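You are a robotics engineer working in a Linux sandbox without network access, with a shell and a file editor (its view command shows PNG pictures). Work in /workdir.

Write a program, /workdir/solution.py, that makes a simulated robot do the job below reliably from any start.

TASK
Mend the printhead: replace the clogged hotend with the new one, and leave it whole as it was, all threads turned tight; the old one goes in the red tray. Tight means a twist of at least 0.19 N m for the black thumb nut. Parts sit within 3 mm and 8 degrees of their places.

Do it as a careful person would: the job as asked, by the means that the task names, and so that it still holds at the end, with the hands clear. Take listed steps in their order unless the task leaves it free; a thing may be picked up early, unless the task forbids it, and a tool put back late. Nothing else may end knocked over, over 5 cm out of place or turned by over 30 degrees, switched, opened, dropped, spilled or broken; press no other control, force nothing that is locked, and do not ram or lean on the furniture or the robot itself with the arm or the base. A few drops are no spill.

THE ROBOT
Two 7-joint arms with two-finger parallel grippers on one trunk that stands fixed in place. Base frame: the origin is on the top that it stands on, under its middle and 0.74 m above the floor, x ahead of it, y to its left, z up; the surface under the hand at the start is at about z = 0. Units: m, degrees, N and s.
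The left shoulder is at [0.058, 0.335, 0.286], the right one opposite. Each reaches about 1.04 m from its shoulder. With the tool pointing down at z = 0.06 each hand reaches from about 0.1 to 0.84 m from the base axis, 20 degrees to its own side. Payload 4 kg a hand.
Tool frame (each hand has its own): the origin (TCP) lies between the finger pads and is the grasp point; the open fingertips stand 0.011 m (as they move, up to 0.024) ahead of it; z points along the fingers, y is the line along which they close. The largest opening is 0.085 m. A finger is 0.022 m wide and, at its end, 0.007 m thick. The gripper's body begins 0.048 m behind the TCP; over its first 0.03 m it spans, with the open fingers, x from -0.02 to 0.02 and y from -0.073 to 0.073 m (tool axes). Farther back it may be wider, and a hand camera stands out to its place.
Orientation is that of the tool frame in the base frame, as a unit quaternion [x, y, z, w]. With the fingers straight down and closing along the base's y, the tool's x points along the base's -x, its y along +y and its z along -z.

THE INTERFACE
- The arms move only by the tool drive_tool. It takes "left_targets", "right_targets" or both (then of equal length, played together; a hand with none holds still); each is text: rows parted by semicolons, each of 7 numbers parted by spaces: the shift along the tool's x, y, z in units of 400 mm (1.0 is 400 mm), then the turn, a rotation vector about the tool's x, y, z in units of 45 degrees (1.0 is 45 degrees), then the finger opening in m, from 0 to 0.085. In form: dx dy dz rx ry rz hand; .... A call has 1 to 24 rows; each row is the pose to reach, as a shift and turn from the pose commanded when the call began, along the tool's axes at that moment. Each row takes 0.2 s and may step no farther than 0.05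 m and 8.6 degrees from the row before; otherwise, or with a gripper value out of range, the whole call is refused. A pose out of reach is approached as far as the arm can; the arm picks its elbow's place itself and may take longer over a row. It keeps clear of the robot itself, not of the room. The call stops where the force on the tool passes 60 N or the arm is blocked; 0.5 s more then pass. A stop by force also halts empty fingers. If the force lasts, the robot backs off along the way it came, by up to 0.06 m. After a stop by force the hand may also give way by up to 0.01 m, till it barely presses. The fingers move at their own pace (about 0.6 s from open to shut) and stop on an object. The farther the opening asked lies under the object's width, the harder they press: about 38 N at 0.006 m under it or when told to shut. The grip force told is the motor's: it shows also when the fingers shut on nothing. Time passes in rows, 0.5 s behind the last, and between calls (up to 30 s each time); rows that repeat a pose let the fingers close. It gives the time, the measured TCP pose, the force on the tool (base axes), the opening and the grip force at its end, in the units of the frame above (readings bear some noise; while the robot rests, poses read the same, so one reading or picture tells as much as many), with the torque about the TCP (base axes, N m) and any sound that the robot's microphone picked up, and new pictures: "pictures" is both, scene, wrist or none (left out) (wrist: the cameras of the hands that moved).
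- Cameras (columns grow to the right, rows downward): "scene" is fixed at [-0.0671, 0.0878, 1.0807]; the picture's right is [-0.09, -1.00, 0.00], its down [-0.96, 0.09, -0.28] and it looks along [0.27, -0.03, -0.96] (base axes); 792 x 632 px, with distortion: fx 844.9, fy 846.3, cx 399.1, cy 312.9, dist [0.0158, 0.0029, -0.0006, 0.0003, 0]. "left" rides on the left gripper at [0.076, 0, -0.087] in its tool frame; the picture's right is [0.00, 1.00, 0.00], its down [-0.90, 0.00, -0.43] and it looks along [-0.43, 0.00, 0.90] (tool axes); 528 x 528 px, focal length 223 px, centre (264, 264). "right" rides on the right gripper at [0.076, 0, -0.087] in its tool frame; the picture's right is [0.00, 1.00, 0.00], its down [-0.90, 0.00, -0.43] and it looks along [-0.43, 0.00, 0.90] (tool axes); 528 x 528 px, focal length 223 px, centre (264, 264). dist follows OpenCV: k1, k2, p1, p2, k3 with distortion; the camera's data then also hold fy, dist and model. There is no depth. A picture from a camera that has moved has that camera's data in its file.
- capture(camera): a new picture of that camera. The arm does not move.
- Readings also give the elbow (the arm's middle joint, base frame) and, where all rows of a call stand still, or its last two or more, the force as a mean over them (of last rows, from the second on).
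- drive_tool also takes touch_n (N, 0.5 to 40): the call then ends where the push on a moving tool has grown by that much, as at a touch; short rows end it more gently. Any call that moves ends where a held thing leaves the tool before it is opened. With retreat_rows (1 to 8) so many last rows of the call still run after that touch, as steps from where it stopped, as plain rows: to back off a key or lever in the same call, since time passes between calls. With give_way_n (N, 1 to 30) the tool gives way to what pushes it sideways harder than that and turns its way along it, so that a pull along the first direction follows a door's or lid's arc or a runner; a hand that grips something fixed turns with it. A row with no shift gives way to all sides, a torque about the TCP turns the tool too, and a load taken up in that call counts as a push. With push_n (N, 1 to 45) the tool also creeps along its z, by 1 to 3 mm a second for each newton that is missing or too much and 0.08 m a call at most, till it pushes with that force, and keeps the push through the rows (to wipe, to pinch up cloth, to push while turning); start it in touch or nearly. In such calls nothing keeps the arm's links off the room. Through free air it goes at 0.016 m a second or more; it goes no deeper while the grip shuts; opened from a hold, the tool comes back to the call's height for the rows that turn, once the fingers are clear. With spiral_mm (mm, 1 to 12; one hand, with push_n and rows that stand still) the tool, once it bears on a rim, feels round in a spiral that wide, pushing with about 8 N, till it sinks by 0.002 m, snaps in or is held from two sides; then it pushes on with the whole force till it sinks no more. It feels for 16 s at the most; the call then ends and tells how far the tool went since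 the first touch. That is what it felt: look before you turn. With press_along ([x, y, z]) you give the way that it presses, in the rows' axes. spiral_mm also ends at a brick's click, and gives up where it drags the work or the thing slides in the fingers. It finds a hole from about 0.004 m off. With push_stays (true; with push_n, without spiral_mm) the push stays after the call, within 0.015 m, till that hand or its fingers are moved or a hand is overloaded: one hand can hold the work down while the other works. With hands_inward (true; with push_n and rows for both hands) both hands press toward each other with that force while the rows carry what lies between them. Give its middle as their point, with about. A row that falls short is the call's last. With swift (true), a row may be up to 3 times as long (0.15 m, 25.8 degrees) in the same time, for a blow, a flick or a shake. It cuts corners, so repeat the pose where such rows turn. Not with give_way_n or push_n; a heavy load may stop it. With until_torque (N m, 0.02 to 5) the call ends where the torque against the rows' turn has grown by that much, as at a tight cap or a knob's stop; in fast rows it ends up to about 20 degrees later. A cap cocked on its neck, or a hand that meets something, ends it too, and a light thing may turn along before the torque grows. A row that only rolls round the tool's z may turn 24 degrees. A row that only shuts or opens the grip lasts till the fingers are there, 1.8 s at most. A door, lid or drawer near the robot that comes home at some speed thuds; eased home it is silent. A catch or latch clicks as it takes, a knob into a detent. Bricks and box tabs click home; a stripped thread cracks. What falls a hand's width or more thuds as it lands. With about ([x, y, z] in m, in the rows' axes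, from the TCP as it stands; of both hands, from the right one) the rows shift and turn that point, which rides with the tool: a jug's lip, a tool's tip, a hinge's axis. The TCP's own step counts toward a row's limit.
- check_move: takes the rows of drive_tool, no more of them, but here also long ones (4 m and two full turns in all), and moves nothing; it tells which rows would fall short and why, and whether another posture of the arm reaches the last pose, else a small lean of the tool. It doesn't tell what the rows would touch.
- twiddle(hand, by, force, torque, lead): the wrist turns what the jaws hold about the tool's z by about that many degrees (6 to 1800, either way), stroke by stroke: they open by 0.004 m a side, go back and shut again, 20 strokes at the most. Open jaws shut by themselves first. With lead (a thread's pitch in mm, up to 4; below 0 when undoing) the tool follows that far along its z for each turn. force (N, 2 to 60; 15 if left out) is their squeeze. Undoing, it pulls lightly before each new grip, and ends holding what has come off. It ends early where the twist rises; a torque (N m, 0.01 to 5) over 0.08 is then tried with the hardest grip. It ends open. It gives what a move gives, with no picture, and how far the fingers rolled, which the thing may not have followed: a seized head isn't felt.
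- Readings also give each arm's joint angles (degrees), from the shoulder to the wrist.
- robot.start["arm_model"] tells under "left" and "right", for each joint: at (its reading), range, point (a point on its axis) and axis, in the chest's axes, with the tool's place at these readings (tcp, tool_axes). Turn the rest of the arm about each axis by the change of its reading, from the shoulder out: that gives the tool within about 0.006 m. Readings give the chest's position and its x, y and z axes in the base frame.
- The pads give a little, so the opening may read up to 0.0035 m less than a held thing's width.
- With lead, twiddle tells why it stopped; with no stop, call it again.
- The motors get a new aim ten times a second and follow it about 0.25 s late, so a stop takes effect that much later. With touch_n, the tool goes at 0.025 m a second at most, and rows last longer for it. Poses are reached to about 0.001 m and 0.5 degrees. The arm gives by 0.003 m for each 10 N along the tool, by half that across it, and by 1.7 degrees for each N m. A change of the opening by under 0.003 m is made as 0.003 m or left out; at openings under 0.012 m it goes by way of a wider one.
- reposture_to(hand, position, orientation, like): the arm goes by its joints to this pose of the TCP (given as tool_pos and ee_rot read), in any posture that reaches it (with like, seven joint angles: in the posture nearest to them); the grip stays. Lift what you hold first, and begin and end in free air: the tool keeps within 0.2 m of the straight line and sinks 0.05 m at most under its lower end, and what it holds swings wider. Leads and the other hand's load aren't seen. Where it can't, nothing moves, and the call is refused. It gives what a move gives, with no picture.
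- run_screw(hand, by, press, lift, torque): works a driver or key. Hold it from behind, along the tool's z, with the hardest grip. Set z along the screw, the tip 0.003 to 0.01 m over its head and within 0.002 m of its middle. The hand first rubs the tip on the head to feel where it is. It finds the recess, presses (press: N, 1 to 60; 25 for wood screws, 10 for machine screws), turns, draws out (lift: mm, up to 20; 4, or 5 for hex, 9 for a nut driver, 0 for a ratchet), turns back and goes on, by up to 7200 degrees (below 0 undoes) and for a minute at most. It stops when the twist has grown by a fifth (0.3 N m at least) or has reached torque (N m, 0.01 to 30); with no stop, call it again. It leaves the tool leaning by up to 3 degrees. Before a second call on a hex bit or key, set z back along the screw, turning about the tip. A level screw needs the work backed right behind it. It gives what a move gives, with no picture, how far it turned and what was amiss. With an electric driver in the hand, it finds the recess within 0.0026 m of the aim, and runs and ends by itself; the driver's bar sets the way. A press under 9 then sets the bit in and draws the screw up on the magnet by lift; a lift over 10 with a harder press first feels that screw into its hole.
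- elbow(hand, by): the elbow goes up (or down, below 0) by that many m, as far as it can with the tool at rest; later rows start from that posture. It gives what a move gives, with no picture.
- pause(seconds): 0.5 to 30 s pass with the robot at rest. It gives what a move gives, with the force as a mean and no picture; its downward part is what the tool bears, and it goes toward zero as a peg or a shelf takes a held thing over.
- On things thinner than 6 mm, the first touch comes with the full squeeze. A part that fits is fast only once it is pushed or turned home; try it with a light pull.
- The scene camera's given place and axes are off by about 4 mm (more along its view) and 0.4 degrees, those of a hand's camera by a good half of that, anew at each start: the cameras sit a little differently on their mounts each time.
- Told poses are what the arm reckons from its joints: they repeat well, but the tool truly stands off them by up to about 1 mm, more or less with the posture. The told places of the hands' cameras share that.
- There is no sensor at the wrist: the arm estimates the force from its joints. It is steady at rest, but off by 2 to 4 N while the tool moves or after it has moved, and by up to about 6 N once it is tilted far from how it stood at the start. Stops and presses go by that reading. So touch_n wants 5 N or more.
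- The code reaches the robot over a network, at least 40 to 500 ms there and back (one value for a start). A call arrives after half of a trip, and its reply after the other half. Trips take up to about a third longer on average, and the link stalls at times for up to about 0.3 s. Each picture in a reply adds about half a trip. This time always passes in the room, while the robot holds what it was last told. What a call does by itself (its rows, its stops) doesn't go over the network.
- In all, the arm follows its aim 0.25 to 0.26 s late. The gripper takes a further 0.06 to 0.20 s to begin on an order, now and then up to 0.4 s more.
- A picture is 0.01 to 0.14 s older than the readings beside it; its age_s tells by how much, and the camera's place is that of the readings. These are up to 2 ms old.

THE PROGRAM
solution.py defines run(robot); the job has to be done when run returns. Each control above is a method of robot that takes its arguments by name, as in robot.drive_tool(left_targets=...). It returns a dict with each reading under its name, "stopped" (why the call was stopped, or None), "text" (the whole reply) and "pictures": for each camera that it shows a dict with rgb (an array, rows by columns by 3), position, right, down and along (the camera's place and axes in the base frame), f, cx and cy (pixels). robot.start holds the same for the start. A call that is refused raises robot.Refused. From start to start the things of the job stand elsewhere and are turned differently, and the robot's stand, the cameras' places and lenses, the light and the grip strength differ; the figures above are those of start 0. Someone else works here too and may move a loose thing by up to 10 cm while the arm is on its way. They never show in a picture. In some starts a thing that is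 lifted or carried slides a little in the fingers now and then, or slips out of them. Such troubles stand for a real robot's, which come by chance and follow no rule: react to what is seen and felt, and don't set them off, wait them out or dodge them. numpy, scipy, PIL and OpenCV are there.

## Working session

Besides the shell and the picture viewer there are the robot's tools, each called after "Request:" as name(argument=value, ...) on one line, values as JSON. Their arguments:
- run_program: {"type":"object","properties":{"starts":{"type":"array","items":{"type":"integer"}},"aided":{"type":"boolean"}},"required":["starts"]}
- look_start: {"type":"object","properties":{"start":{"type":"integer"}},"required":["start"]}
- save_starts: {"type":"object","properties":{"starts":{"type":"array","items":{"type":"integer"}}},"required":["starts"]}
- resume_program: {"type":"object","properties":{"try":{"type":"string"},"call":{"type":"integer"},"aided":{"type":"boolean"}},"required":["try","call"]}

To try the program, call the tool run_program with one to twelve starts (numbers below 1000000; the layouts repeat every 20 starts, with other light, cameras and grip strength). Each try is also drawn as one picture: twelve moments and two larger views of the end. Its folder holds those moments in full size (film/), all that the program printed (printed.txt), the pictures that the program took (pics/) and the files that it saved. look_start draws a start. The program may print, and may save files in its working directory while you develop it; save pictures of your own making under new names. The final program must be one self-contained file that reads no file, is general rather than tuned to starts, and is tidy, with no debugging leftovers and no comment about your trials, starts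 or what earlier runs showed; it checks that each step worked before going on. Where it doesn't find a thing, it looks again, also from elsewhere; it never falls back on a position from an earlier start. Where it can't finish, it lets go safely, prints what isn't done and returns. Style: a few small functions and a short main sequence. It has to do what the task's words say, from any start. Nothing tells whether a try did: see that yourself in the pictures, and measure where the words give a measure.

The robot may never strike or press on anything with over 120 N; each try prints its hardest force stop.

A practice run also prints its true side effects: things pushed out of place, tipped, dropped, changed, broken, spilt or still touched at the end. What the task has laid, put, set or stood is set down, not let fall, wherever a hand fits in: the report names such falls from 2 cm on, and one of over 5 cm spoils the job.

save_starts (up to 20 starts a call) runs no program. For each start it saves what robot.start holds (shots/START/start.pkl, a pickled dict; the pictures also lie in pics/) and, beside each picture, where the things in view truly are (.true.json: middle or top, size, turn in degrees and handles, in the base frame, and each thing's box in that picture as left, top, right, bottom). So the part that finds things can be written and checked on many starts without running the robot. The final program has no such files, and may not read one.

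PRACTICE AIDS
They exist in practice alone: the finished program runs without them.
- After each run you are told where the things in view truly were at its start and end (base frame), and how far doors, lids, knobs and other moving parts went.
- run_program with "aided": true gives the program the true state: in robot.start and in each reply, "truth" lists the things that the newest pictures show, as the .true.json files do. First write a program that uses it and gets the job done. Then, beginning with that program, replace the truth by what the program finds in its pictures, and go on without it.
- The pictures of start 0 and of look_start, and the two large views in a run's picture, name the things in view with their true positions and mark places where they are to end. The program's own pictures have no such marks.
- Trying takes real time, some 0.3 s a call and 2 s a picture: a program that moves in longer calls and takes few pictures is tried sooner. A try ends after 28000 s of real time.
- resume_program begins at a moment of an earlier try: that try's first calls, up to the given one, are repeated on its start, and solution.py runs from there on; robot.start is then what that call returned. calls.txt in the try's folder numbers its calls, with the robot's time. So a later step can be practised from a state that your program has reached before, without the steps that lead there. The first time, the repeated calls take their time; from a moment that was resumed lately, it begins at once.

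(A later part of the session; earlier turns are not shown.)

View /workdir/v/a.png

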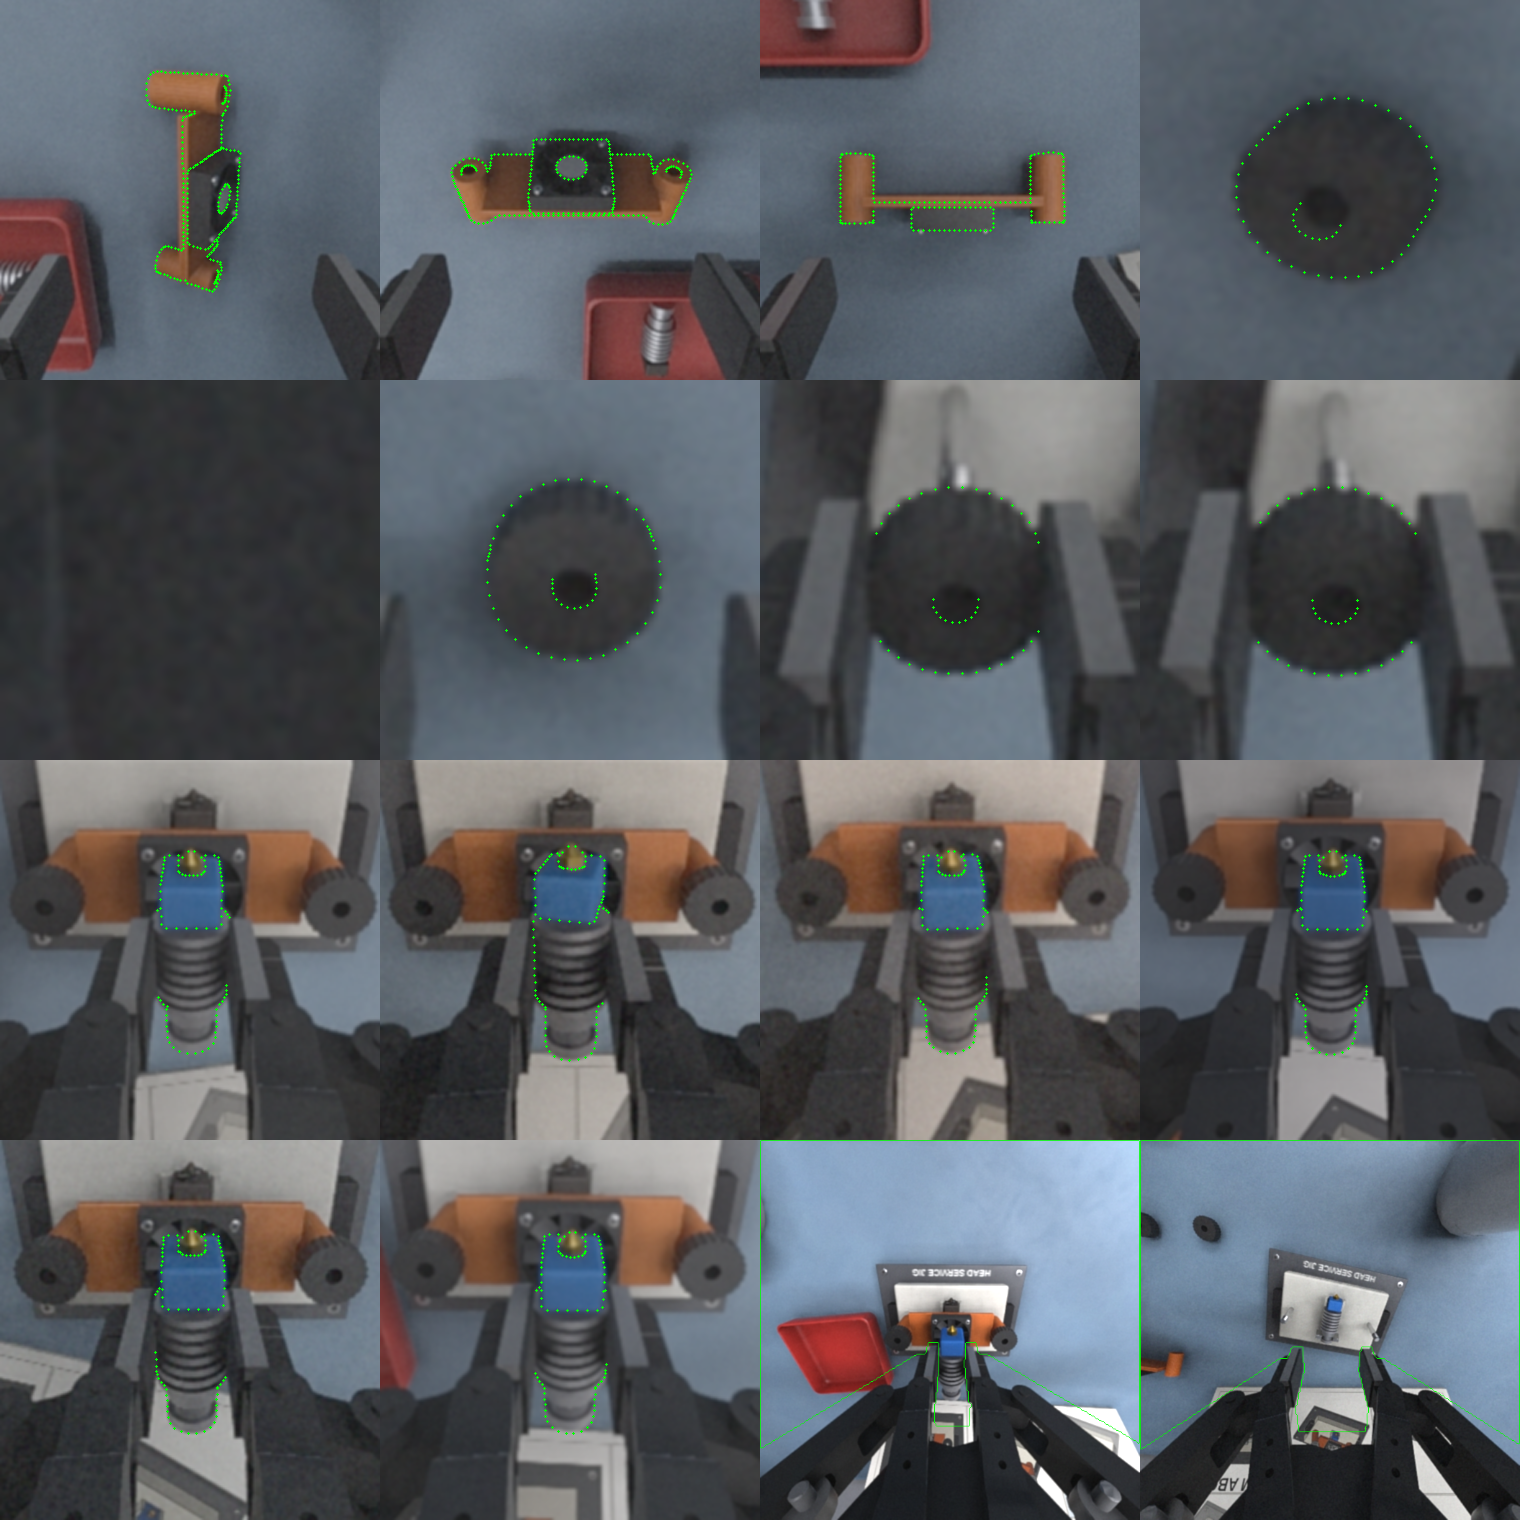

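```bash
cd /workdir && cut -c1-330 runs/008_start0/log.txt | head -42; echo; grep -h -i "rolled" runs/003_start0/printed.txt runs/006_start0/printed.txt | cut -c1-420 | head -12; cut -c1-150 runs/007_start9/log.txt | head -12; sed -n 1,200p dev/e7.py | tail -32
```

```text
repost r t 731.5 p [0.2298, 0.1998, 0.1401] err [-0.2 -0.2  0.1] yaw 11.9 [-0.1 -0.1] F [-1.9, 0.9, 1.2] w 0.0456 0.0 j [ 73  42   2  77  -1  62 121] []
repost r t 738.8 p [0.23, 0.1999, 0.1404] err [ 0.  -0.1  0.4] yaw -108.2 [-0. -0.] F [-0.9, 0.4, -0.2] w 0.0456 0.0 j [72 42 -1 77  1 62 -1] []
repost r t 745.9 p [0.2301, 0.1999, 0.1404] err [ 0.1 -0.1  0.4] yaw 132.2 [0.  0.1] F [-2.6, 0.7, 0.8] w 0.0456 0.1 j [  72   42    1   77   -1   61 -119] []
repost r t 753.1 p [0.2298, 0.2002, 0.1398] err [-0.2  0.2 -0.2] yaw -107.8 [0. 0.] F [-2.2, 1.6, 1.6] w 0.0456 0.1 j [71 42 -2 77  2 62 -2] []
   stop r t 781.0 p [0.2307, 0.1483, 0.0928] err [0.7 0.3 4.3] yaw 10.0 [-0.1 -0.1] F [0.0, 2.6, 1.7] w 0.0248 36.9 j [ 52  44 -31  90  27  53  98] ["stopped in row 14 (right hand): the force on the tool changed by as much as was asked; the commanded pose now lies on the row's line, as far along as the tool got"]
   stop r t 787.5 p [0.2288, 0.1486, 0.0922] err [-1.9  0.3 -0.6] yaw 150.0 [0.1 0.2] F [-3.3, -2.2, 5.5] w 0.0248 36.7 j [ 86  42  25  92 -21  52 -83] []
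RES 0 0 0 z 0.0683 0.0677 pull 0.0677 free [-3.3, -2.2, 5.5] [-2.8, 1.8, -4.7] [([0.23, 0.148, 0.075], 92.0, 0), ([0.23, 0.148, 0.074], -128.0, 0)]
   stop r t 802.3 p [0.2326, 0.1469, 0.0937] err [ 1.6 -1.1  5.2] yaw 10.2 [-0.1 -0. ] F [-0.7, 0.8, 1.3] w 0.0244 36.5 j [ 41  52 -53  90  46  62  84] ["stopped in row 12 (right hand): the force on the tool changed by as much as was asked; the commanded pose now lies on the row's line, as far along as the tool got"]
   stop r t 808.7 p [0.2285, 0.1489, 0.0915] err [-4.1  2.  -2.2] yaw 150.0 [0.1 0.1] F [-7.3, 1.7, 2.9] w 0.0244 35.5 j [ 73  40   5  91  -4  49 -97] []
   stop r t 810.9 p [0.2285, 0.1489, 0.0915] err [ 0.  0. -5.] yaw 149.9 [0.  0.1] F [-2.2, 0.8, 0.8] w 0.0244 35.6 j [ 74  40   5  91  -4  49 -97] ["stopped in row 6 (right hand): the force on the tool changed by as much as was asked; the commanded pose now lies on the row's line, as far along as the tool got"]
RES 1 0 0 z 0.0692 0.0670 pull 0.0670 held [-7.3, 1.7, 2.9] [-2.2, 0.8, 0.8] [([0.232, 0.147, 0.076], 91.0, 0), ([0.23, 0.148, 0.074], -133.0, 0)]
   stop r t 824.4 p [0.2304, 0.1482, 0.0921] err [1.4 0.2 3.6] yaw 10.3 [-0.1 -0. ] F [1.8, 0.9, 1.8] w 0.024 36.0 j [ 37  59 -66  90  56  70  77] ["stopped in row 14 (right hand): the force on the tool changed by as much as was asked; the commanded pose now lies on the row's line, as far along as the tool got"]
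   stop r t 830.8 p [0.2291, 0.1484, 0.0916] err [-1.3  0.2 -0.5] yaw 150.0 [0.  0.1] F [0.2, 3.6, 2.6] w 0.024 36.2 j [  65   41   -9   91    8   49 -107] []
   stop r t 833.1 p [0.2291, 0.1484, 0.0916] err [ 0.  0. -5.] yaw 150.1 [0.2 0.2] F [0.0, 2.9, 0.7] w 0.024 35.5 j [  65   41   -9   91    8   49 -106] ["stopped in row 6 (right hand): the force on the tool changed by as much as was asked; the commanded pose now lies on the row's line, as far along as the tool got"]
RES -1 0 0 z 0.0676 0.0671 pull 0.0671 held [0.2, 3.6, 2.6] [0.0, 2.9, 0.7] [([0.23, 0.148, 0.075], 87.0, 0), ([0.23, 0.148, 0.074], -133.0, 0)]
   stop r t 846.7 p [0.2308, 0.1482, 0.0922] err [-1.2  0.2  3.7] yaw 10.3 [ 0.  -0.2] F [-2.0, 1.2, 2.5] w 0.024 35.3 j [ 37  60 -67  90  58  70  76] ["stopped in row 15 (right hand): the force on the tool changed by as much as was asked; the commanded pose now lies on the row's line, as far along as the tool got"]
   stop r t 853.1 p [0.2286, 0.149, 0.0917] err [-2.2  0.8 -0.5] yaw 150.2 [0.1 0.3] F [-6.2, 4.8, 1.9] w 0.024 35.8 j [  64   41  -11   91    9   49 -107] []
   stop r t 855.4 p [0.2286, 0.149, 0.0917] err [ 0.  0. -5.] yaw 150.2 [0.1 0.2] F [-1.2, 3.0, 1.3] w 0.024 35.4 j [  64   41  -11   91    9   49 -107] ["stopped in row 6 (right hand): the force on the tool changed by as much as was asked; the commanded pose now lies on the row's line, as far along as the tool got"]
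RES 2 0 0 z 0.0677 0.0672 pull 0.0672 held [-6.2, 4.8, 1.9] [-1.2, 3.0, 1.3] [([0.23, 0.148, 0.075], 86.0, 0), ([0.23, 0.148, 0.074], -134.0, 0)]
   stop r t 869.1 p [0.2282, 0.1481, 0.0934] err [0.2 0.1 4.9] yaw 10.0 [-0.   0.3] F [-2.9, 0.8, 2.7] w 0.024 35.5 j [ 37  60 -66  89  57  70  76] ["stopped in row 13 (right hand): the force on the tool changed by as much as was asked; the commanded pose now lies on the row's line, as far along as the tool got"]
   stop r t 875.5 p [0.229, 0.1485, 0.0918] err [ 0.8  0.4 -1.6] yaw 149.7 [0.1 0.1] F [1.7, 3.7, 2.7] w 0.024 35.8 j [  64   41  -10   91    8   49 -108] []
   stop r t 877.8 p [0.229, 0.1486, 0.0918] err [ 0.   0.1 -5. ] yaw 149.8 [-0.  0.] F [-0.1, 1.9, 2.3] w 0.024 35.9 j [  64   41  -10   91    8   49 -107] ["stopped in row 6 (right hand): the force on the tool changed by as much as was asked; the commanded pose now lies on the row's line, as far along as the tool got"]
RES -2 0 0 z 0.0689 0.0673 pull 0.0673 held [1.7, 3.7, 2.7] [-0.1, 1.9, 2.3] [([0.227, 0.148, 0.076], 86.0, 1), ([0.23, 0.148, 0.075], -134.0, 0)]
   stop r t 891.3 p [0.2298, 0.1482, 0.092] err [-0.2 -1.3  3.5] yaw 10.2 [-0.   0.2] F [1.3, 2.0, 2.5] w 0.024 35.6 j [ 37  59 -66  89  56  70  77] ["stopped in row 14 (right hand): the force on the tool changed by as much as was asked; the commanded pose now lies on the row's line, as far along as the tool got"]
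   stop r t 897.8 p [0.2294, 0.1482, 0.0916] err [-0.4  0.  -0.4] yaw 149.9 [-0.  0.] F [2.2, -1.4, 1.9] w 0.024 36.3 j [  65   41   -9   91    8   49 -107] []
RES 0 1.5 0 z 0.0675 0.0671 pull 0.0671 free [2.2, -1.4, 1.9] [2.7, 1.7, -7.8] [([0.23, 0.148, 0.075], 87.0, 0), ([0.23, 0.148, 0.074], -134.0, 0)]
   stop r t 913.3 p [0.2297, 0.1481, 0.0923] err [-0.3  1.6  3.8] yaw 10.4 [-0.  0.] F [-2.3, 3.2, 3.1] w 0.024 35.8 j [ 37  60 -67  90  58  70  76] ["stopped in row 15 (right hand): the force on the tool changed by as much as was asked; the commanded pose now lies on the row's line, as far along as the tool got"]
   stop r t 919.8 p [0.2295, 0.148, 0.0917] err [-0.2 -0.1 -0.6] yaw 150.0 [ 0.2 -0.1] F [-0.7, 2.7, 2.8] w 0.024 36.2 j [  64   41  -10   91    9   49 -108] []
RES 0 -1.5 0 z 0.0678 0.0672 pull 0.0672 free [-0.7, 2.7, 2.8] [0.2, 5.9, -6.3] [([0.23, 0.148, 0.075], 87.0, 0), ([0.23, 0.148, 0.074], -134.0, 0)]
   stop r t 935.0 p [0.2299, 0.148, 0.0922] err [-0.1 -2.5  3.7] yaw 10.7 [-0.2 -0. ] F [-0.2, -1.7, 0.5] w 0.0244 35.7 j [ 36  61 -68  89  59  72  76] ["stopped in row 12 (right hand): the force on the tool changed by as much as was asked; the commanded pose now lies on the row's line, as far along as the tool got"]
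   stop r t 941.5 p [0.2295, 0.1483, 0.0915] err [-0.4  0.3 -0.7] yaw 150.2 [-0.2  0.2] F [-2.7, -3.5, 3.0] w 0.024 35.9 j [  63   41  -12   90   10   50 -108] []
RES 0 2.5 0 z 0.0677 0.0670 pull 0.0670 free [-2.7, -3.5, 3.0] [-2.6, -0.3, -9.4] [([0.23, 0.148, 0.075], 88.0, 0), ([0.23, 0.148, 0.074], -133.0, 0)]
   stop r t 956.6 p [0.234, 0.1488, 0.0934] err [1.  0.8 4.9] yaw 10.4 [-0.2 -0.1] F [0.6, 0.1, 3.0] w 0.024 35.7 j [ 36  60 -67  89  58  71  77] ["stopped in row 12 (right hand): the force on the tool changed by as much as was asked; the commanded pose now lies on the row's line, as far along as the tool got"]
   stop r t 963.1 p [0.2338, 0.1488, 0.0934] err [-0.2  0.   0. ] yaw 150.1 [-0.1 -0.1] F [-1.9, 1.5, 0.1] w 0.024 35.9 j [  63   41  -11   90   10   50 -108] []
RES 3 0 0 z 0.0689 0.0689 pull 0.0730 free [-1.9, 1.5, 0.1] [-1.7, 1.3, -0.2] [([0.234, 0.149, 0.076], 86.0, 0), ([0.234, 0.148, 0.076], -134.0, 0)]
   stop r t 978.0 p [0.2306, 0.1482, 0.0926] err [-1.1 -0.1  4.2] yaw 10.1 [-0.9  3.9] F [1.3, 1.2, -1.3] w 0.024 35.3 j [ 35  62 -68  87  55  72  80] ["stopped in row 11 (right hand): the force on the tool changed by as much as was asked; the commanded pose now lies on the row's line, as far along as the tool got"]
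   stop r t 984.5 p [0.2307, 0.148, 0.0903] err [ 0.1 -0.2 -2.3] yaw 149.8 [0.  3.6] F [-1.4, 0.4, 2.2] w 0.0244 36.1 j [  62   42  -11   89    5   51 -103] []
   stop r t 986.8 p [0.2307, 0.148, 0.0903] err [ 0.  0. -5.] yaw 150.1 [-0.1  3.6] F [-0.8, 1.1, -0.4] w 0.0244 36.1 j [  62   42  -11   89    5   51 -103] ["stopped in row 6 (right hand): the force on the tool changed by as much as was asked; the commanded pose now lies on the row's line, as far along as the tool got"]
RES 0 0 4 z 0.0681 0.0658 pull 0.0658 held [-1.4, 0.4, 2.2] [-0.8, 1.1, -0.4] [([0.23, 0.148, 0.075], 86.0, 0), ([0.23, 0.148, 0.074], -135.0, 0)]
   stop r t 997.5 p [0.2347, 0.1492, 0.1025] err [ 1.3  0.6 14.2] yaw 9.9 [-2.   8.5] F [-1.7, 1.3, 0.3] w 0.018 0.0 j [ 33  66 -74  82  54  78  82] ['stopped in row 1 (right hand): the held thing left the tool; the commanded pose is now the measured one']
   stop r t 1003.9 p [0.2297, 0.1481, 0.0706] err [ -5.   -1.1 -31.9] yaw 150.0 [-1.8  8.3] F [-0.7, -0.7, 2.0] w 0.018 0.0 j [  57   46  -15   86    5   54 -101] []
RES 0 0 8 z 0.0780 0.0461 pull 0.0514 free [-0.7, -0.7, 2.0] [-1.2, 0.1, 0.9] []

retract l t 3.0 p [0.2373, 0.2977, 0.3998] err [ 0.2 -0.2 -0.2] yaw 0.2 [-0.1 -0.3] F [0.3, 0.6, -0.7] w 0.0852 0.0 j [ 93 -34  35 105  20 103 122] []
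swing l t 4.8 p [0.2021, 0.4398, 0.3999] err [-0.2 -0.3 -0.1] yaw 48.1 [-0.1 -0. ] F [-0.6, 1.3, 0.9] w 0.0852 0.0 j [ 67 -43  35 105  25 111 101] []
survey r t 6.8 p [0.3032, 0.12, 0.3097] err [-0.8 -0.  -0.3] yaw -45.2 [-0.2 -0.2] F [0.6, -0.4, -1.6] w 0.0852 0.2 j [ 52  30 -17  68   8  84  67] []
cal r t 8.6 p [0.3036, 0.1203, 0.1301] err [-0.4  0.3  0.1] yaw 1.6 [-0.1  0.2] F [-0.9, 0.2, -0.6] w 0.0852 0.2 j [ 46  40 -25  87  19  57 105] []
cal r t 12.3 p [0.3037, 0.1206, 0.1305] err [-0.3  0.6  0.5] yaw -118.6 [-0.1  0.1] F [-0.2, -0.8, -0.3] w 0.0852 0.1 j [65 37  6 88 -5 55  4] []
cal r t 16.0 p [0.3028, 0.1202, 0.1298] err [-1.2  0.2 -0.2] yaw 121.4 [ 0.3 -0. ] F [0.0, -0.7, -0.9] w 0.0852 0.0 j [ 84  41  38  89 -28  60 -97] []
[([0.36, 0.035, 0.011], -8.0, 0)] [([0.209, -0.05, 0.014], 43.0, 0)]
hover r t 17.6 p [0.3594, 0.0348, 0.1299] err [-0.6 -0.2 -0.1] yaw 81.9 [ 0.2 -0. ] F [-1.1, 0.3, -0.4] w 0.0852 0.0 j [  81   40   48   98  -34   58 
[([0.36, 0.035, 0.011], -8.0, 0)]
hover r t 18.7 p [0.3595, 0.0346, 0.0698] err [-0.5 -0.4 -0.2] yaw 82.0 [-0.  -0.2] F [-0.5, -1.0, -0.3] w 0.0852 0.0 j [  78   45   45  101  -40   51
[([0.36, 0.035, 0.011], -8.0, 0)]
CHECK {'stopped': None, 'text': 'every row is in reach', 'every row is in reach': ''}
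def run(robot):
    robot.start['arm_model']={'right':{'point':[[0.06,-0.33,0]],'axis':[[0,0,1]]*7,'tool_axes':[[0,0,-1]]*3}}
    a=Arm(robot,'right'); N='black thumb nut'
    def nuts(): return tr(a.reply,N)
    a.opening=0.045; a.go(tool([0.23,0.2,0.15],60))
    for yaw in (12,-108,-228,-108):
        p=tool([0.23,0.2,0.14],yaw)
        a.reply=robot.reposture_to(hand='right',position=list(p[:3,3]),orientation=list(Rotation.from_matrix(p[:3,:3]).as_quat()),like=[72,42,0,77,0,61,180-72+yaw]); a.aim=p; a.log('repost'); a.snap('cal')
    a.opening=0.085
    for yaw in (-90,-180,0):
        a.go(tool([0.366,-0.08,0.10],yaw)); a.snap('toppled')
    a.opening=0.04; P=[0.161,0.04]; S=np.array([0.23,0.148,0])
    a.go(tool(P+[0.10],10)); a.go(tool(P+[0.05],10)); a.snap('nut'); a.go(tool(P+[0.0245],10),0.005); a.grip(0.018); a.go(tool(P+[0.11],10))
    for dx,dy,lean in [(0,0,0),(1,0,0),(-1,0,0),(2,0,0),(-2,0,0),(0,1.5,0),(0,-1.5,0),(0,2.5,0),(3,0,0),(0,0,4),(0,0,8),(0,0,-12)]:
        def at(z,turn=0): return frame(S+[dx/1e3,dy/1e3,z],(0,0,turn))@tool([0,0,0],10)@frame(turn=(0,lean,0))@frame([0,0,-0.0245])
        a.go(at(0.078)); a.snap('held'); a.go(at(0.064),0.001,touch_n=5); z=a.pose[2,3]-0.0245; n0=nuts()
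        p=a.aim; a.drive([p@frame(turn=(0,0,k*20)) for k in range(1,12)],push_n=4); z1=a.pose[2,3]-0.0245; n1=nuts(); F=a.read('ft_force')
        q=a.aim; ok=a.go(frame([0,0,0.005])@q,0.001,touch_n=10)
        print('RES',dx,dy,lean,'z %.4f %.4f pull %.4f'%(z,z1,a.pose[2,3]-0.0245),'free' if ok else 'held',F,a.read('ft_force'),[n for n in n0+n1 if n[0][2]>0.03])
        a.go(q); a.drive([frame([0,0,k*0.0001])@q@frame(turn=(0,0,-k*20)) for k in range(1,14)])
        if not a.go(frame([0,0,0.008])@a.aim,0.001,touch_n=12): print('STUCK'); break
```

```bash
cd /workdir && grep -h -i -E "strok" runs/003_start0/printed.txt runs/006_start0/printed.txt runs/006_start0/log.txt 2>/dev/null| cut -c1-460 | head -14; ls runs/003_start0 runs/006_start0; grep -n -i -E "^(tw|un)" runs/003_start0/printed.txt | cut -c1-400 | head
```

```text
tw0.2 t 889.1 p [0.2299, 0.1485, 0.0848] e [ 6.000e-01 -1.000e-01  1.202e+02] F [-0.6, 0.0, 1.5] T [-0.08, -0.01, -0.28] w 0.036 0.1 j7 -121.3 ['fingers rolled: 342.0', 'strokes: 4', 'stopped: the twist at the wrist rose to the torque asked for']
tw0.3 t 901.2 p [0.2298, 0.1487, 0.0846] e [  0.3   0.  110.2] F [-1.0, 0.2, 3.1] T [-0.07, -0.11, -0.09] w 0.036 0.0 j7 -129.3 ['fingers rolled: 1.0', 'strokes: 2', 'stopped: the twist at the wrist rose to the torque asked for']
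tw0.4 t 913.4 p [0.2298, 0.1488, 0.0845] e [  0.    0.  104.7] F [-2.0, 1.5, 1.6] T [-0.28, -0.33, -0.02] w 0.0364 0.0 j7 -133.9 ['fingers rolled: 1.0', 'strokes: 2', 'stopped: the twist at the wrist rose to the torque asked for']
tw0.6 t 975.8 p [0.2303, 0.1489, 0.0836] e [ 0.  0. 55.] F [1.6, 0.7, 1.6] T [-0.21, 0.23, 0.01] w 0.0372 0.0 j7 -170.4 ['fingers rolled: 591.0', 'strokes: 6']
tw0.9 t 1042.2 p [0.23, 0.149, 0.0822] e [-0.1 -0.7 55.7] F [0.1, -0.1, 1.7] T [0.06, -0.05, -0.21] w 0.036 0.1 j7 -169.2 ['fingers rolled: 720.0', 'strokes: 5']
tw1.5 t 1112.3 p [0.2299, 0.1481, 0.0809] e [  -0.3    0.3 -142.6] F [-0.1, 0.2, 0.9] T [-0.14, 0.11, -0.07] w 0.0364 0.0 j7 -38.2 ['fingers rolled: 363.0', 'strokes: 8', 'stopped: it turns too hard, or the strokes slip, at about 0.61 N m']
['stopped: it turns too hard, or the strokes slip, at about 0.61 N m']
runs/003_start0:
calls.txt
film
film.png
log.txt
pics
printed.txt
solution.py

runs/006_start0:
calls.txt
film
film.png
log.txt
pics
printed.txt
solution.py
```

```bash
cd /workdir && grep -h -i -E "strok|rolled" -B1 runs/003_start0/log.txt | cut -c1-330 | head -14; grep -v -E "^tw" runs/006_start0/log.txt | cut -c1-260 | tail -22; cat dev/e5.py | tail -28
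```

```text
tw t 254.1 p [0.2293, 0.1481, 0.0974] e [ 0.4  0.7 91.9] F [-2.0, -2.0, -0.1] T [0.2, -0.21, -0.25] w 0.0248 38.2 j7 161.9 ['fingers rolled: -270.0', 'strokes: 3', 'stopped: it has come off its thread and is still held']
--
at t 270.9 p [0.2297, 0.2518, 0.0836] e [ 0.1  0.1 -0.2] F [-0.6, -1.8, 1.7] T [0.13, -0.05, -0.15] w 0.0452 0.1 j7 85.1 ["right joints allow a turn about the tool's z of: [310.0, -100.0]"]
tw t 342.3 p [0.2296, 0.2519, 0.086] e [ 0.3  0.  79.6] F [-1.3, 0.2, 1.7] T [-0.04, -0.21, -0.06] w 0.0376 0.1 j7 159.3 ['fingers rolled: -800.0', 'strokes: 5']
[([0.23, 0.252, 0.071], -11.0, 0), ([0.16, 0.04, 0.007], 105.0, 0)]
tw t 412.9 p [0.2296, 0.2521, 0.0881] e [-0.5  0.6 78.9] F [-2.7, 1.2, -0.3] T [-0.5, -0.31, -0.22] w 0.0376 0.1 j7 159.1 ['fingers rolled: -720.0', 'strokes: 5']
[([0.23, 0.252, 0.073], -12.0, 0), ([0.16, 0.04, 0.007], 105.0, 0)]
tw t 481.5 p [0.23, 0.2523, 0.0943] e [-0.2 -0.  78.6] F [-2.0, -0.2, 2.2] T [-0.01, -0.08, -0.17] w 0.0248 38.1 j7 159.0 ['fingers rolled: -720.0', 'strokes: 5', 'stopped: it has come off its thread and is still held']
back t 827.3 p [0.2309, 0.1496, 0.0879] e [-0.  -0.1 45. ] F [-0.4, 0.2, 1.0] T [-0.09, 0.0, -0.04] w 0.0344 0.1 j7 112.8 []
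roll dz t 832.5 p [0.2297, 0.1493, 0.0872] e [  0.3   0.  104.5] F [-4.6, -2.1, 1.4] T [-0.35, -0.33, -0.01] w 0.024 11.1 j7 -105.4 []
    black thumb nut [([0.171, -0.03, 0.007], -90.0, 0), ([0.23, 0.148, 0.072], 31.0, 0)]
back t 838.7 p [0.2307, 0.1495, 0.0871] e [-0.  -0.1 44.9] F [-0.8, -0.4, 1.7] T [-0.03, -0.05, -0.14] w 0.0344 0.2 j7 113.4 []
roll dz t 843.9 p [0.2293, 0.1497, 0.0865] e [  0.    0.  104.4] F [-2.7, -2.4, 0.5] T [-0.12, -0.07, -0.23] w 0.024 10.8 j7 -107.1 []
    black thumb nut [([0.171, -0.03, 0.007], -90.0, 0), ([0.23, 0.148, 0.071], 90.0, 0)]
back t 849.7 p [0.2303, 0.1494, 0.0863] e [ 0.   0.1 45. ] F [-2.3, 2.1, 1.6] T [-0.44, -0.22, -0.07] w 0.0344 0.0 j7 114.3 []
roll dz t 854.9 p [0.2293, 0.1495, 0.0852] e [  0.2  -0.  104.5] F [-4.2, 0.2, 1.2] T [-0.32, -0.2, 0.05] w 0.024 10.8 j7 -105.2 []
    black thumb nut [([0.171, -0.03, 0.007], -90.0, 0), ([0.23, 0.148, 0.07], 150.0, 0)]
[-0.0139, 0.005, 0.5301] [104.0, 53.9, 61.3, 92.6, -51.2, 65.6, -105.2]
['stopped: the twist at the wrist rose to the torque asked for']
    black thumb nut [([0.171, -0.03, 0.007], -90.0, 0), ([0.23, 0.148, 0.069], 135.0, 0)]
['stopped: the twist at the wrist rose to the torque asked for']
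    black thumb nut [([0.171, -0.03, 0.007], -90.0, 0), ([0.23, 0.148, 0.069], 128.0, 0)]
['stopped: the twist at the wrist rose to the torque asked for']
    black thumb nut [([0.171, -0.03, 0.007], -90.0, 0), ([0.23, 0.148, 0.069], 127.0, 0)]
[]
    black thumb nut [([0.171, -0.03, 0.007], -90.0, 0), ([0.23, 0.148, 0.069], 127.0, 0)]
[]
    black thumb nut [([0.171, -0.03, 0.007], -90.0, 0), ([0.23, 0.148, 0.069], 127.0, 0)]
['stopped: it turns too hard, or the strokes slip, at about 0.61 N m']
    black thumb nut [([0.171, -0.03, 0.007], -90.0, 0), ([0.23, 0.148, 0.069], 130.0, 0)]
    def roll(deg,w,step=24,dz=0,**kw):
        n=int(np.ceil(abs(deg)/step)); a.open=w
        a.rows([[0,0,dz*k/n/0.4,0,0,deg*k/n/45,w] for k in range(0,n+1)],**kw)
    a.grip(0.033,n=3,push_n=8,spiral_mm=3); a.log('spiral'); show('fan cover')
    a.grip(0.033,n=10,push_n=8,give_way_n=3); a.log('push'); show('fan cover')
    a.grip(0.055); a.move([0.23,0.2,0.13]); show('fan cover')
    a.move(None,down(0))
    a.r=robot.elbow(hand='right',by=0.3); a.log('elbow'); print(a.r['right_elbow'],a.r['right_joint angles'])
    N='black thumb nut'
    P=[0.161,0.04]; S=[0.23,0.148]
    a.move(P+[0.13],down(0),w=0.045); a.move(P+[0.04]); fine(P+[0.026],down(0)); a.grip(0.018); a.log('grip'); show(N)
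    a.move(P+[0.12]); a.move(S+[0.12],down(45)); fine(S+[0.104],down(45)); a.log('over'); show(N)
    a.move(S+[0.088],step=0.001,touch_n=5); a.log('touch'); show(N)
    a.grip(0.018,n=3,push_n=5,spiral_mm=2); a.log('spiral'); show(N)
    try:
        roll(300,0.018,push_n=4); a.log('roll push'); show(N)
    except robot.Refused as e: print(e)
    for i in range(5):
        roll(-300,0.034); a.log('back')
        try:
            roll(300,0.0215,dz=0.0008); a.log('roll dz')
        except robot.Refused as e:
            print(e); a.move(a.p-[0,0,0.0008]); roll(300,0.0215); a.log('roll')
        show(N)
    print(a.r['right_elbow'],a.r['right_joint angles'])
    roll(-150,0.034)
    for tq in (0.2,0.3,0.4,0.6,0.9,1.5):
        a.r=robot.twiddle(hand='right',by=720,force=15,lead=1.0,torque=tq); a.log('tw%s'%tq); print([l for l in a.r['text'].split('\n') if 'stop' in l]); show(N)
```

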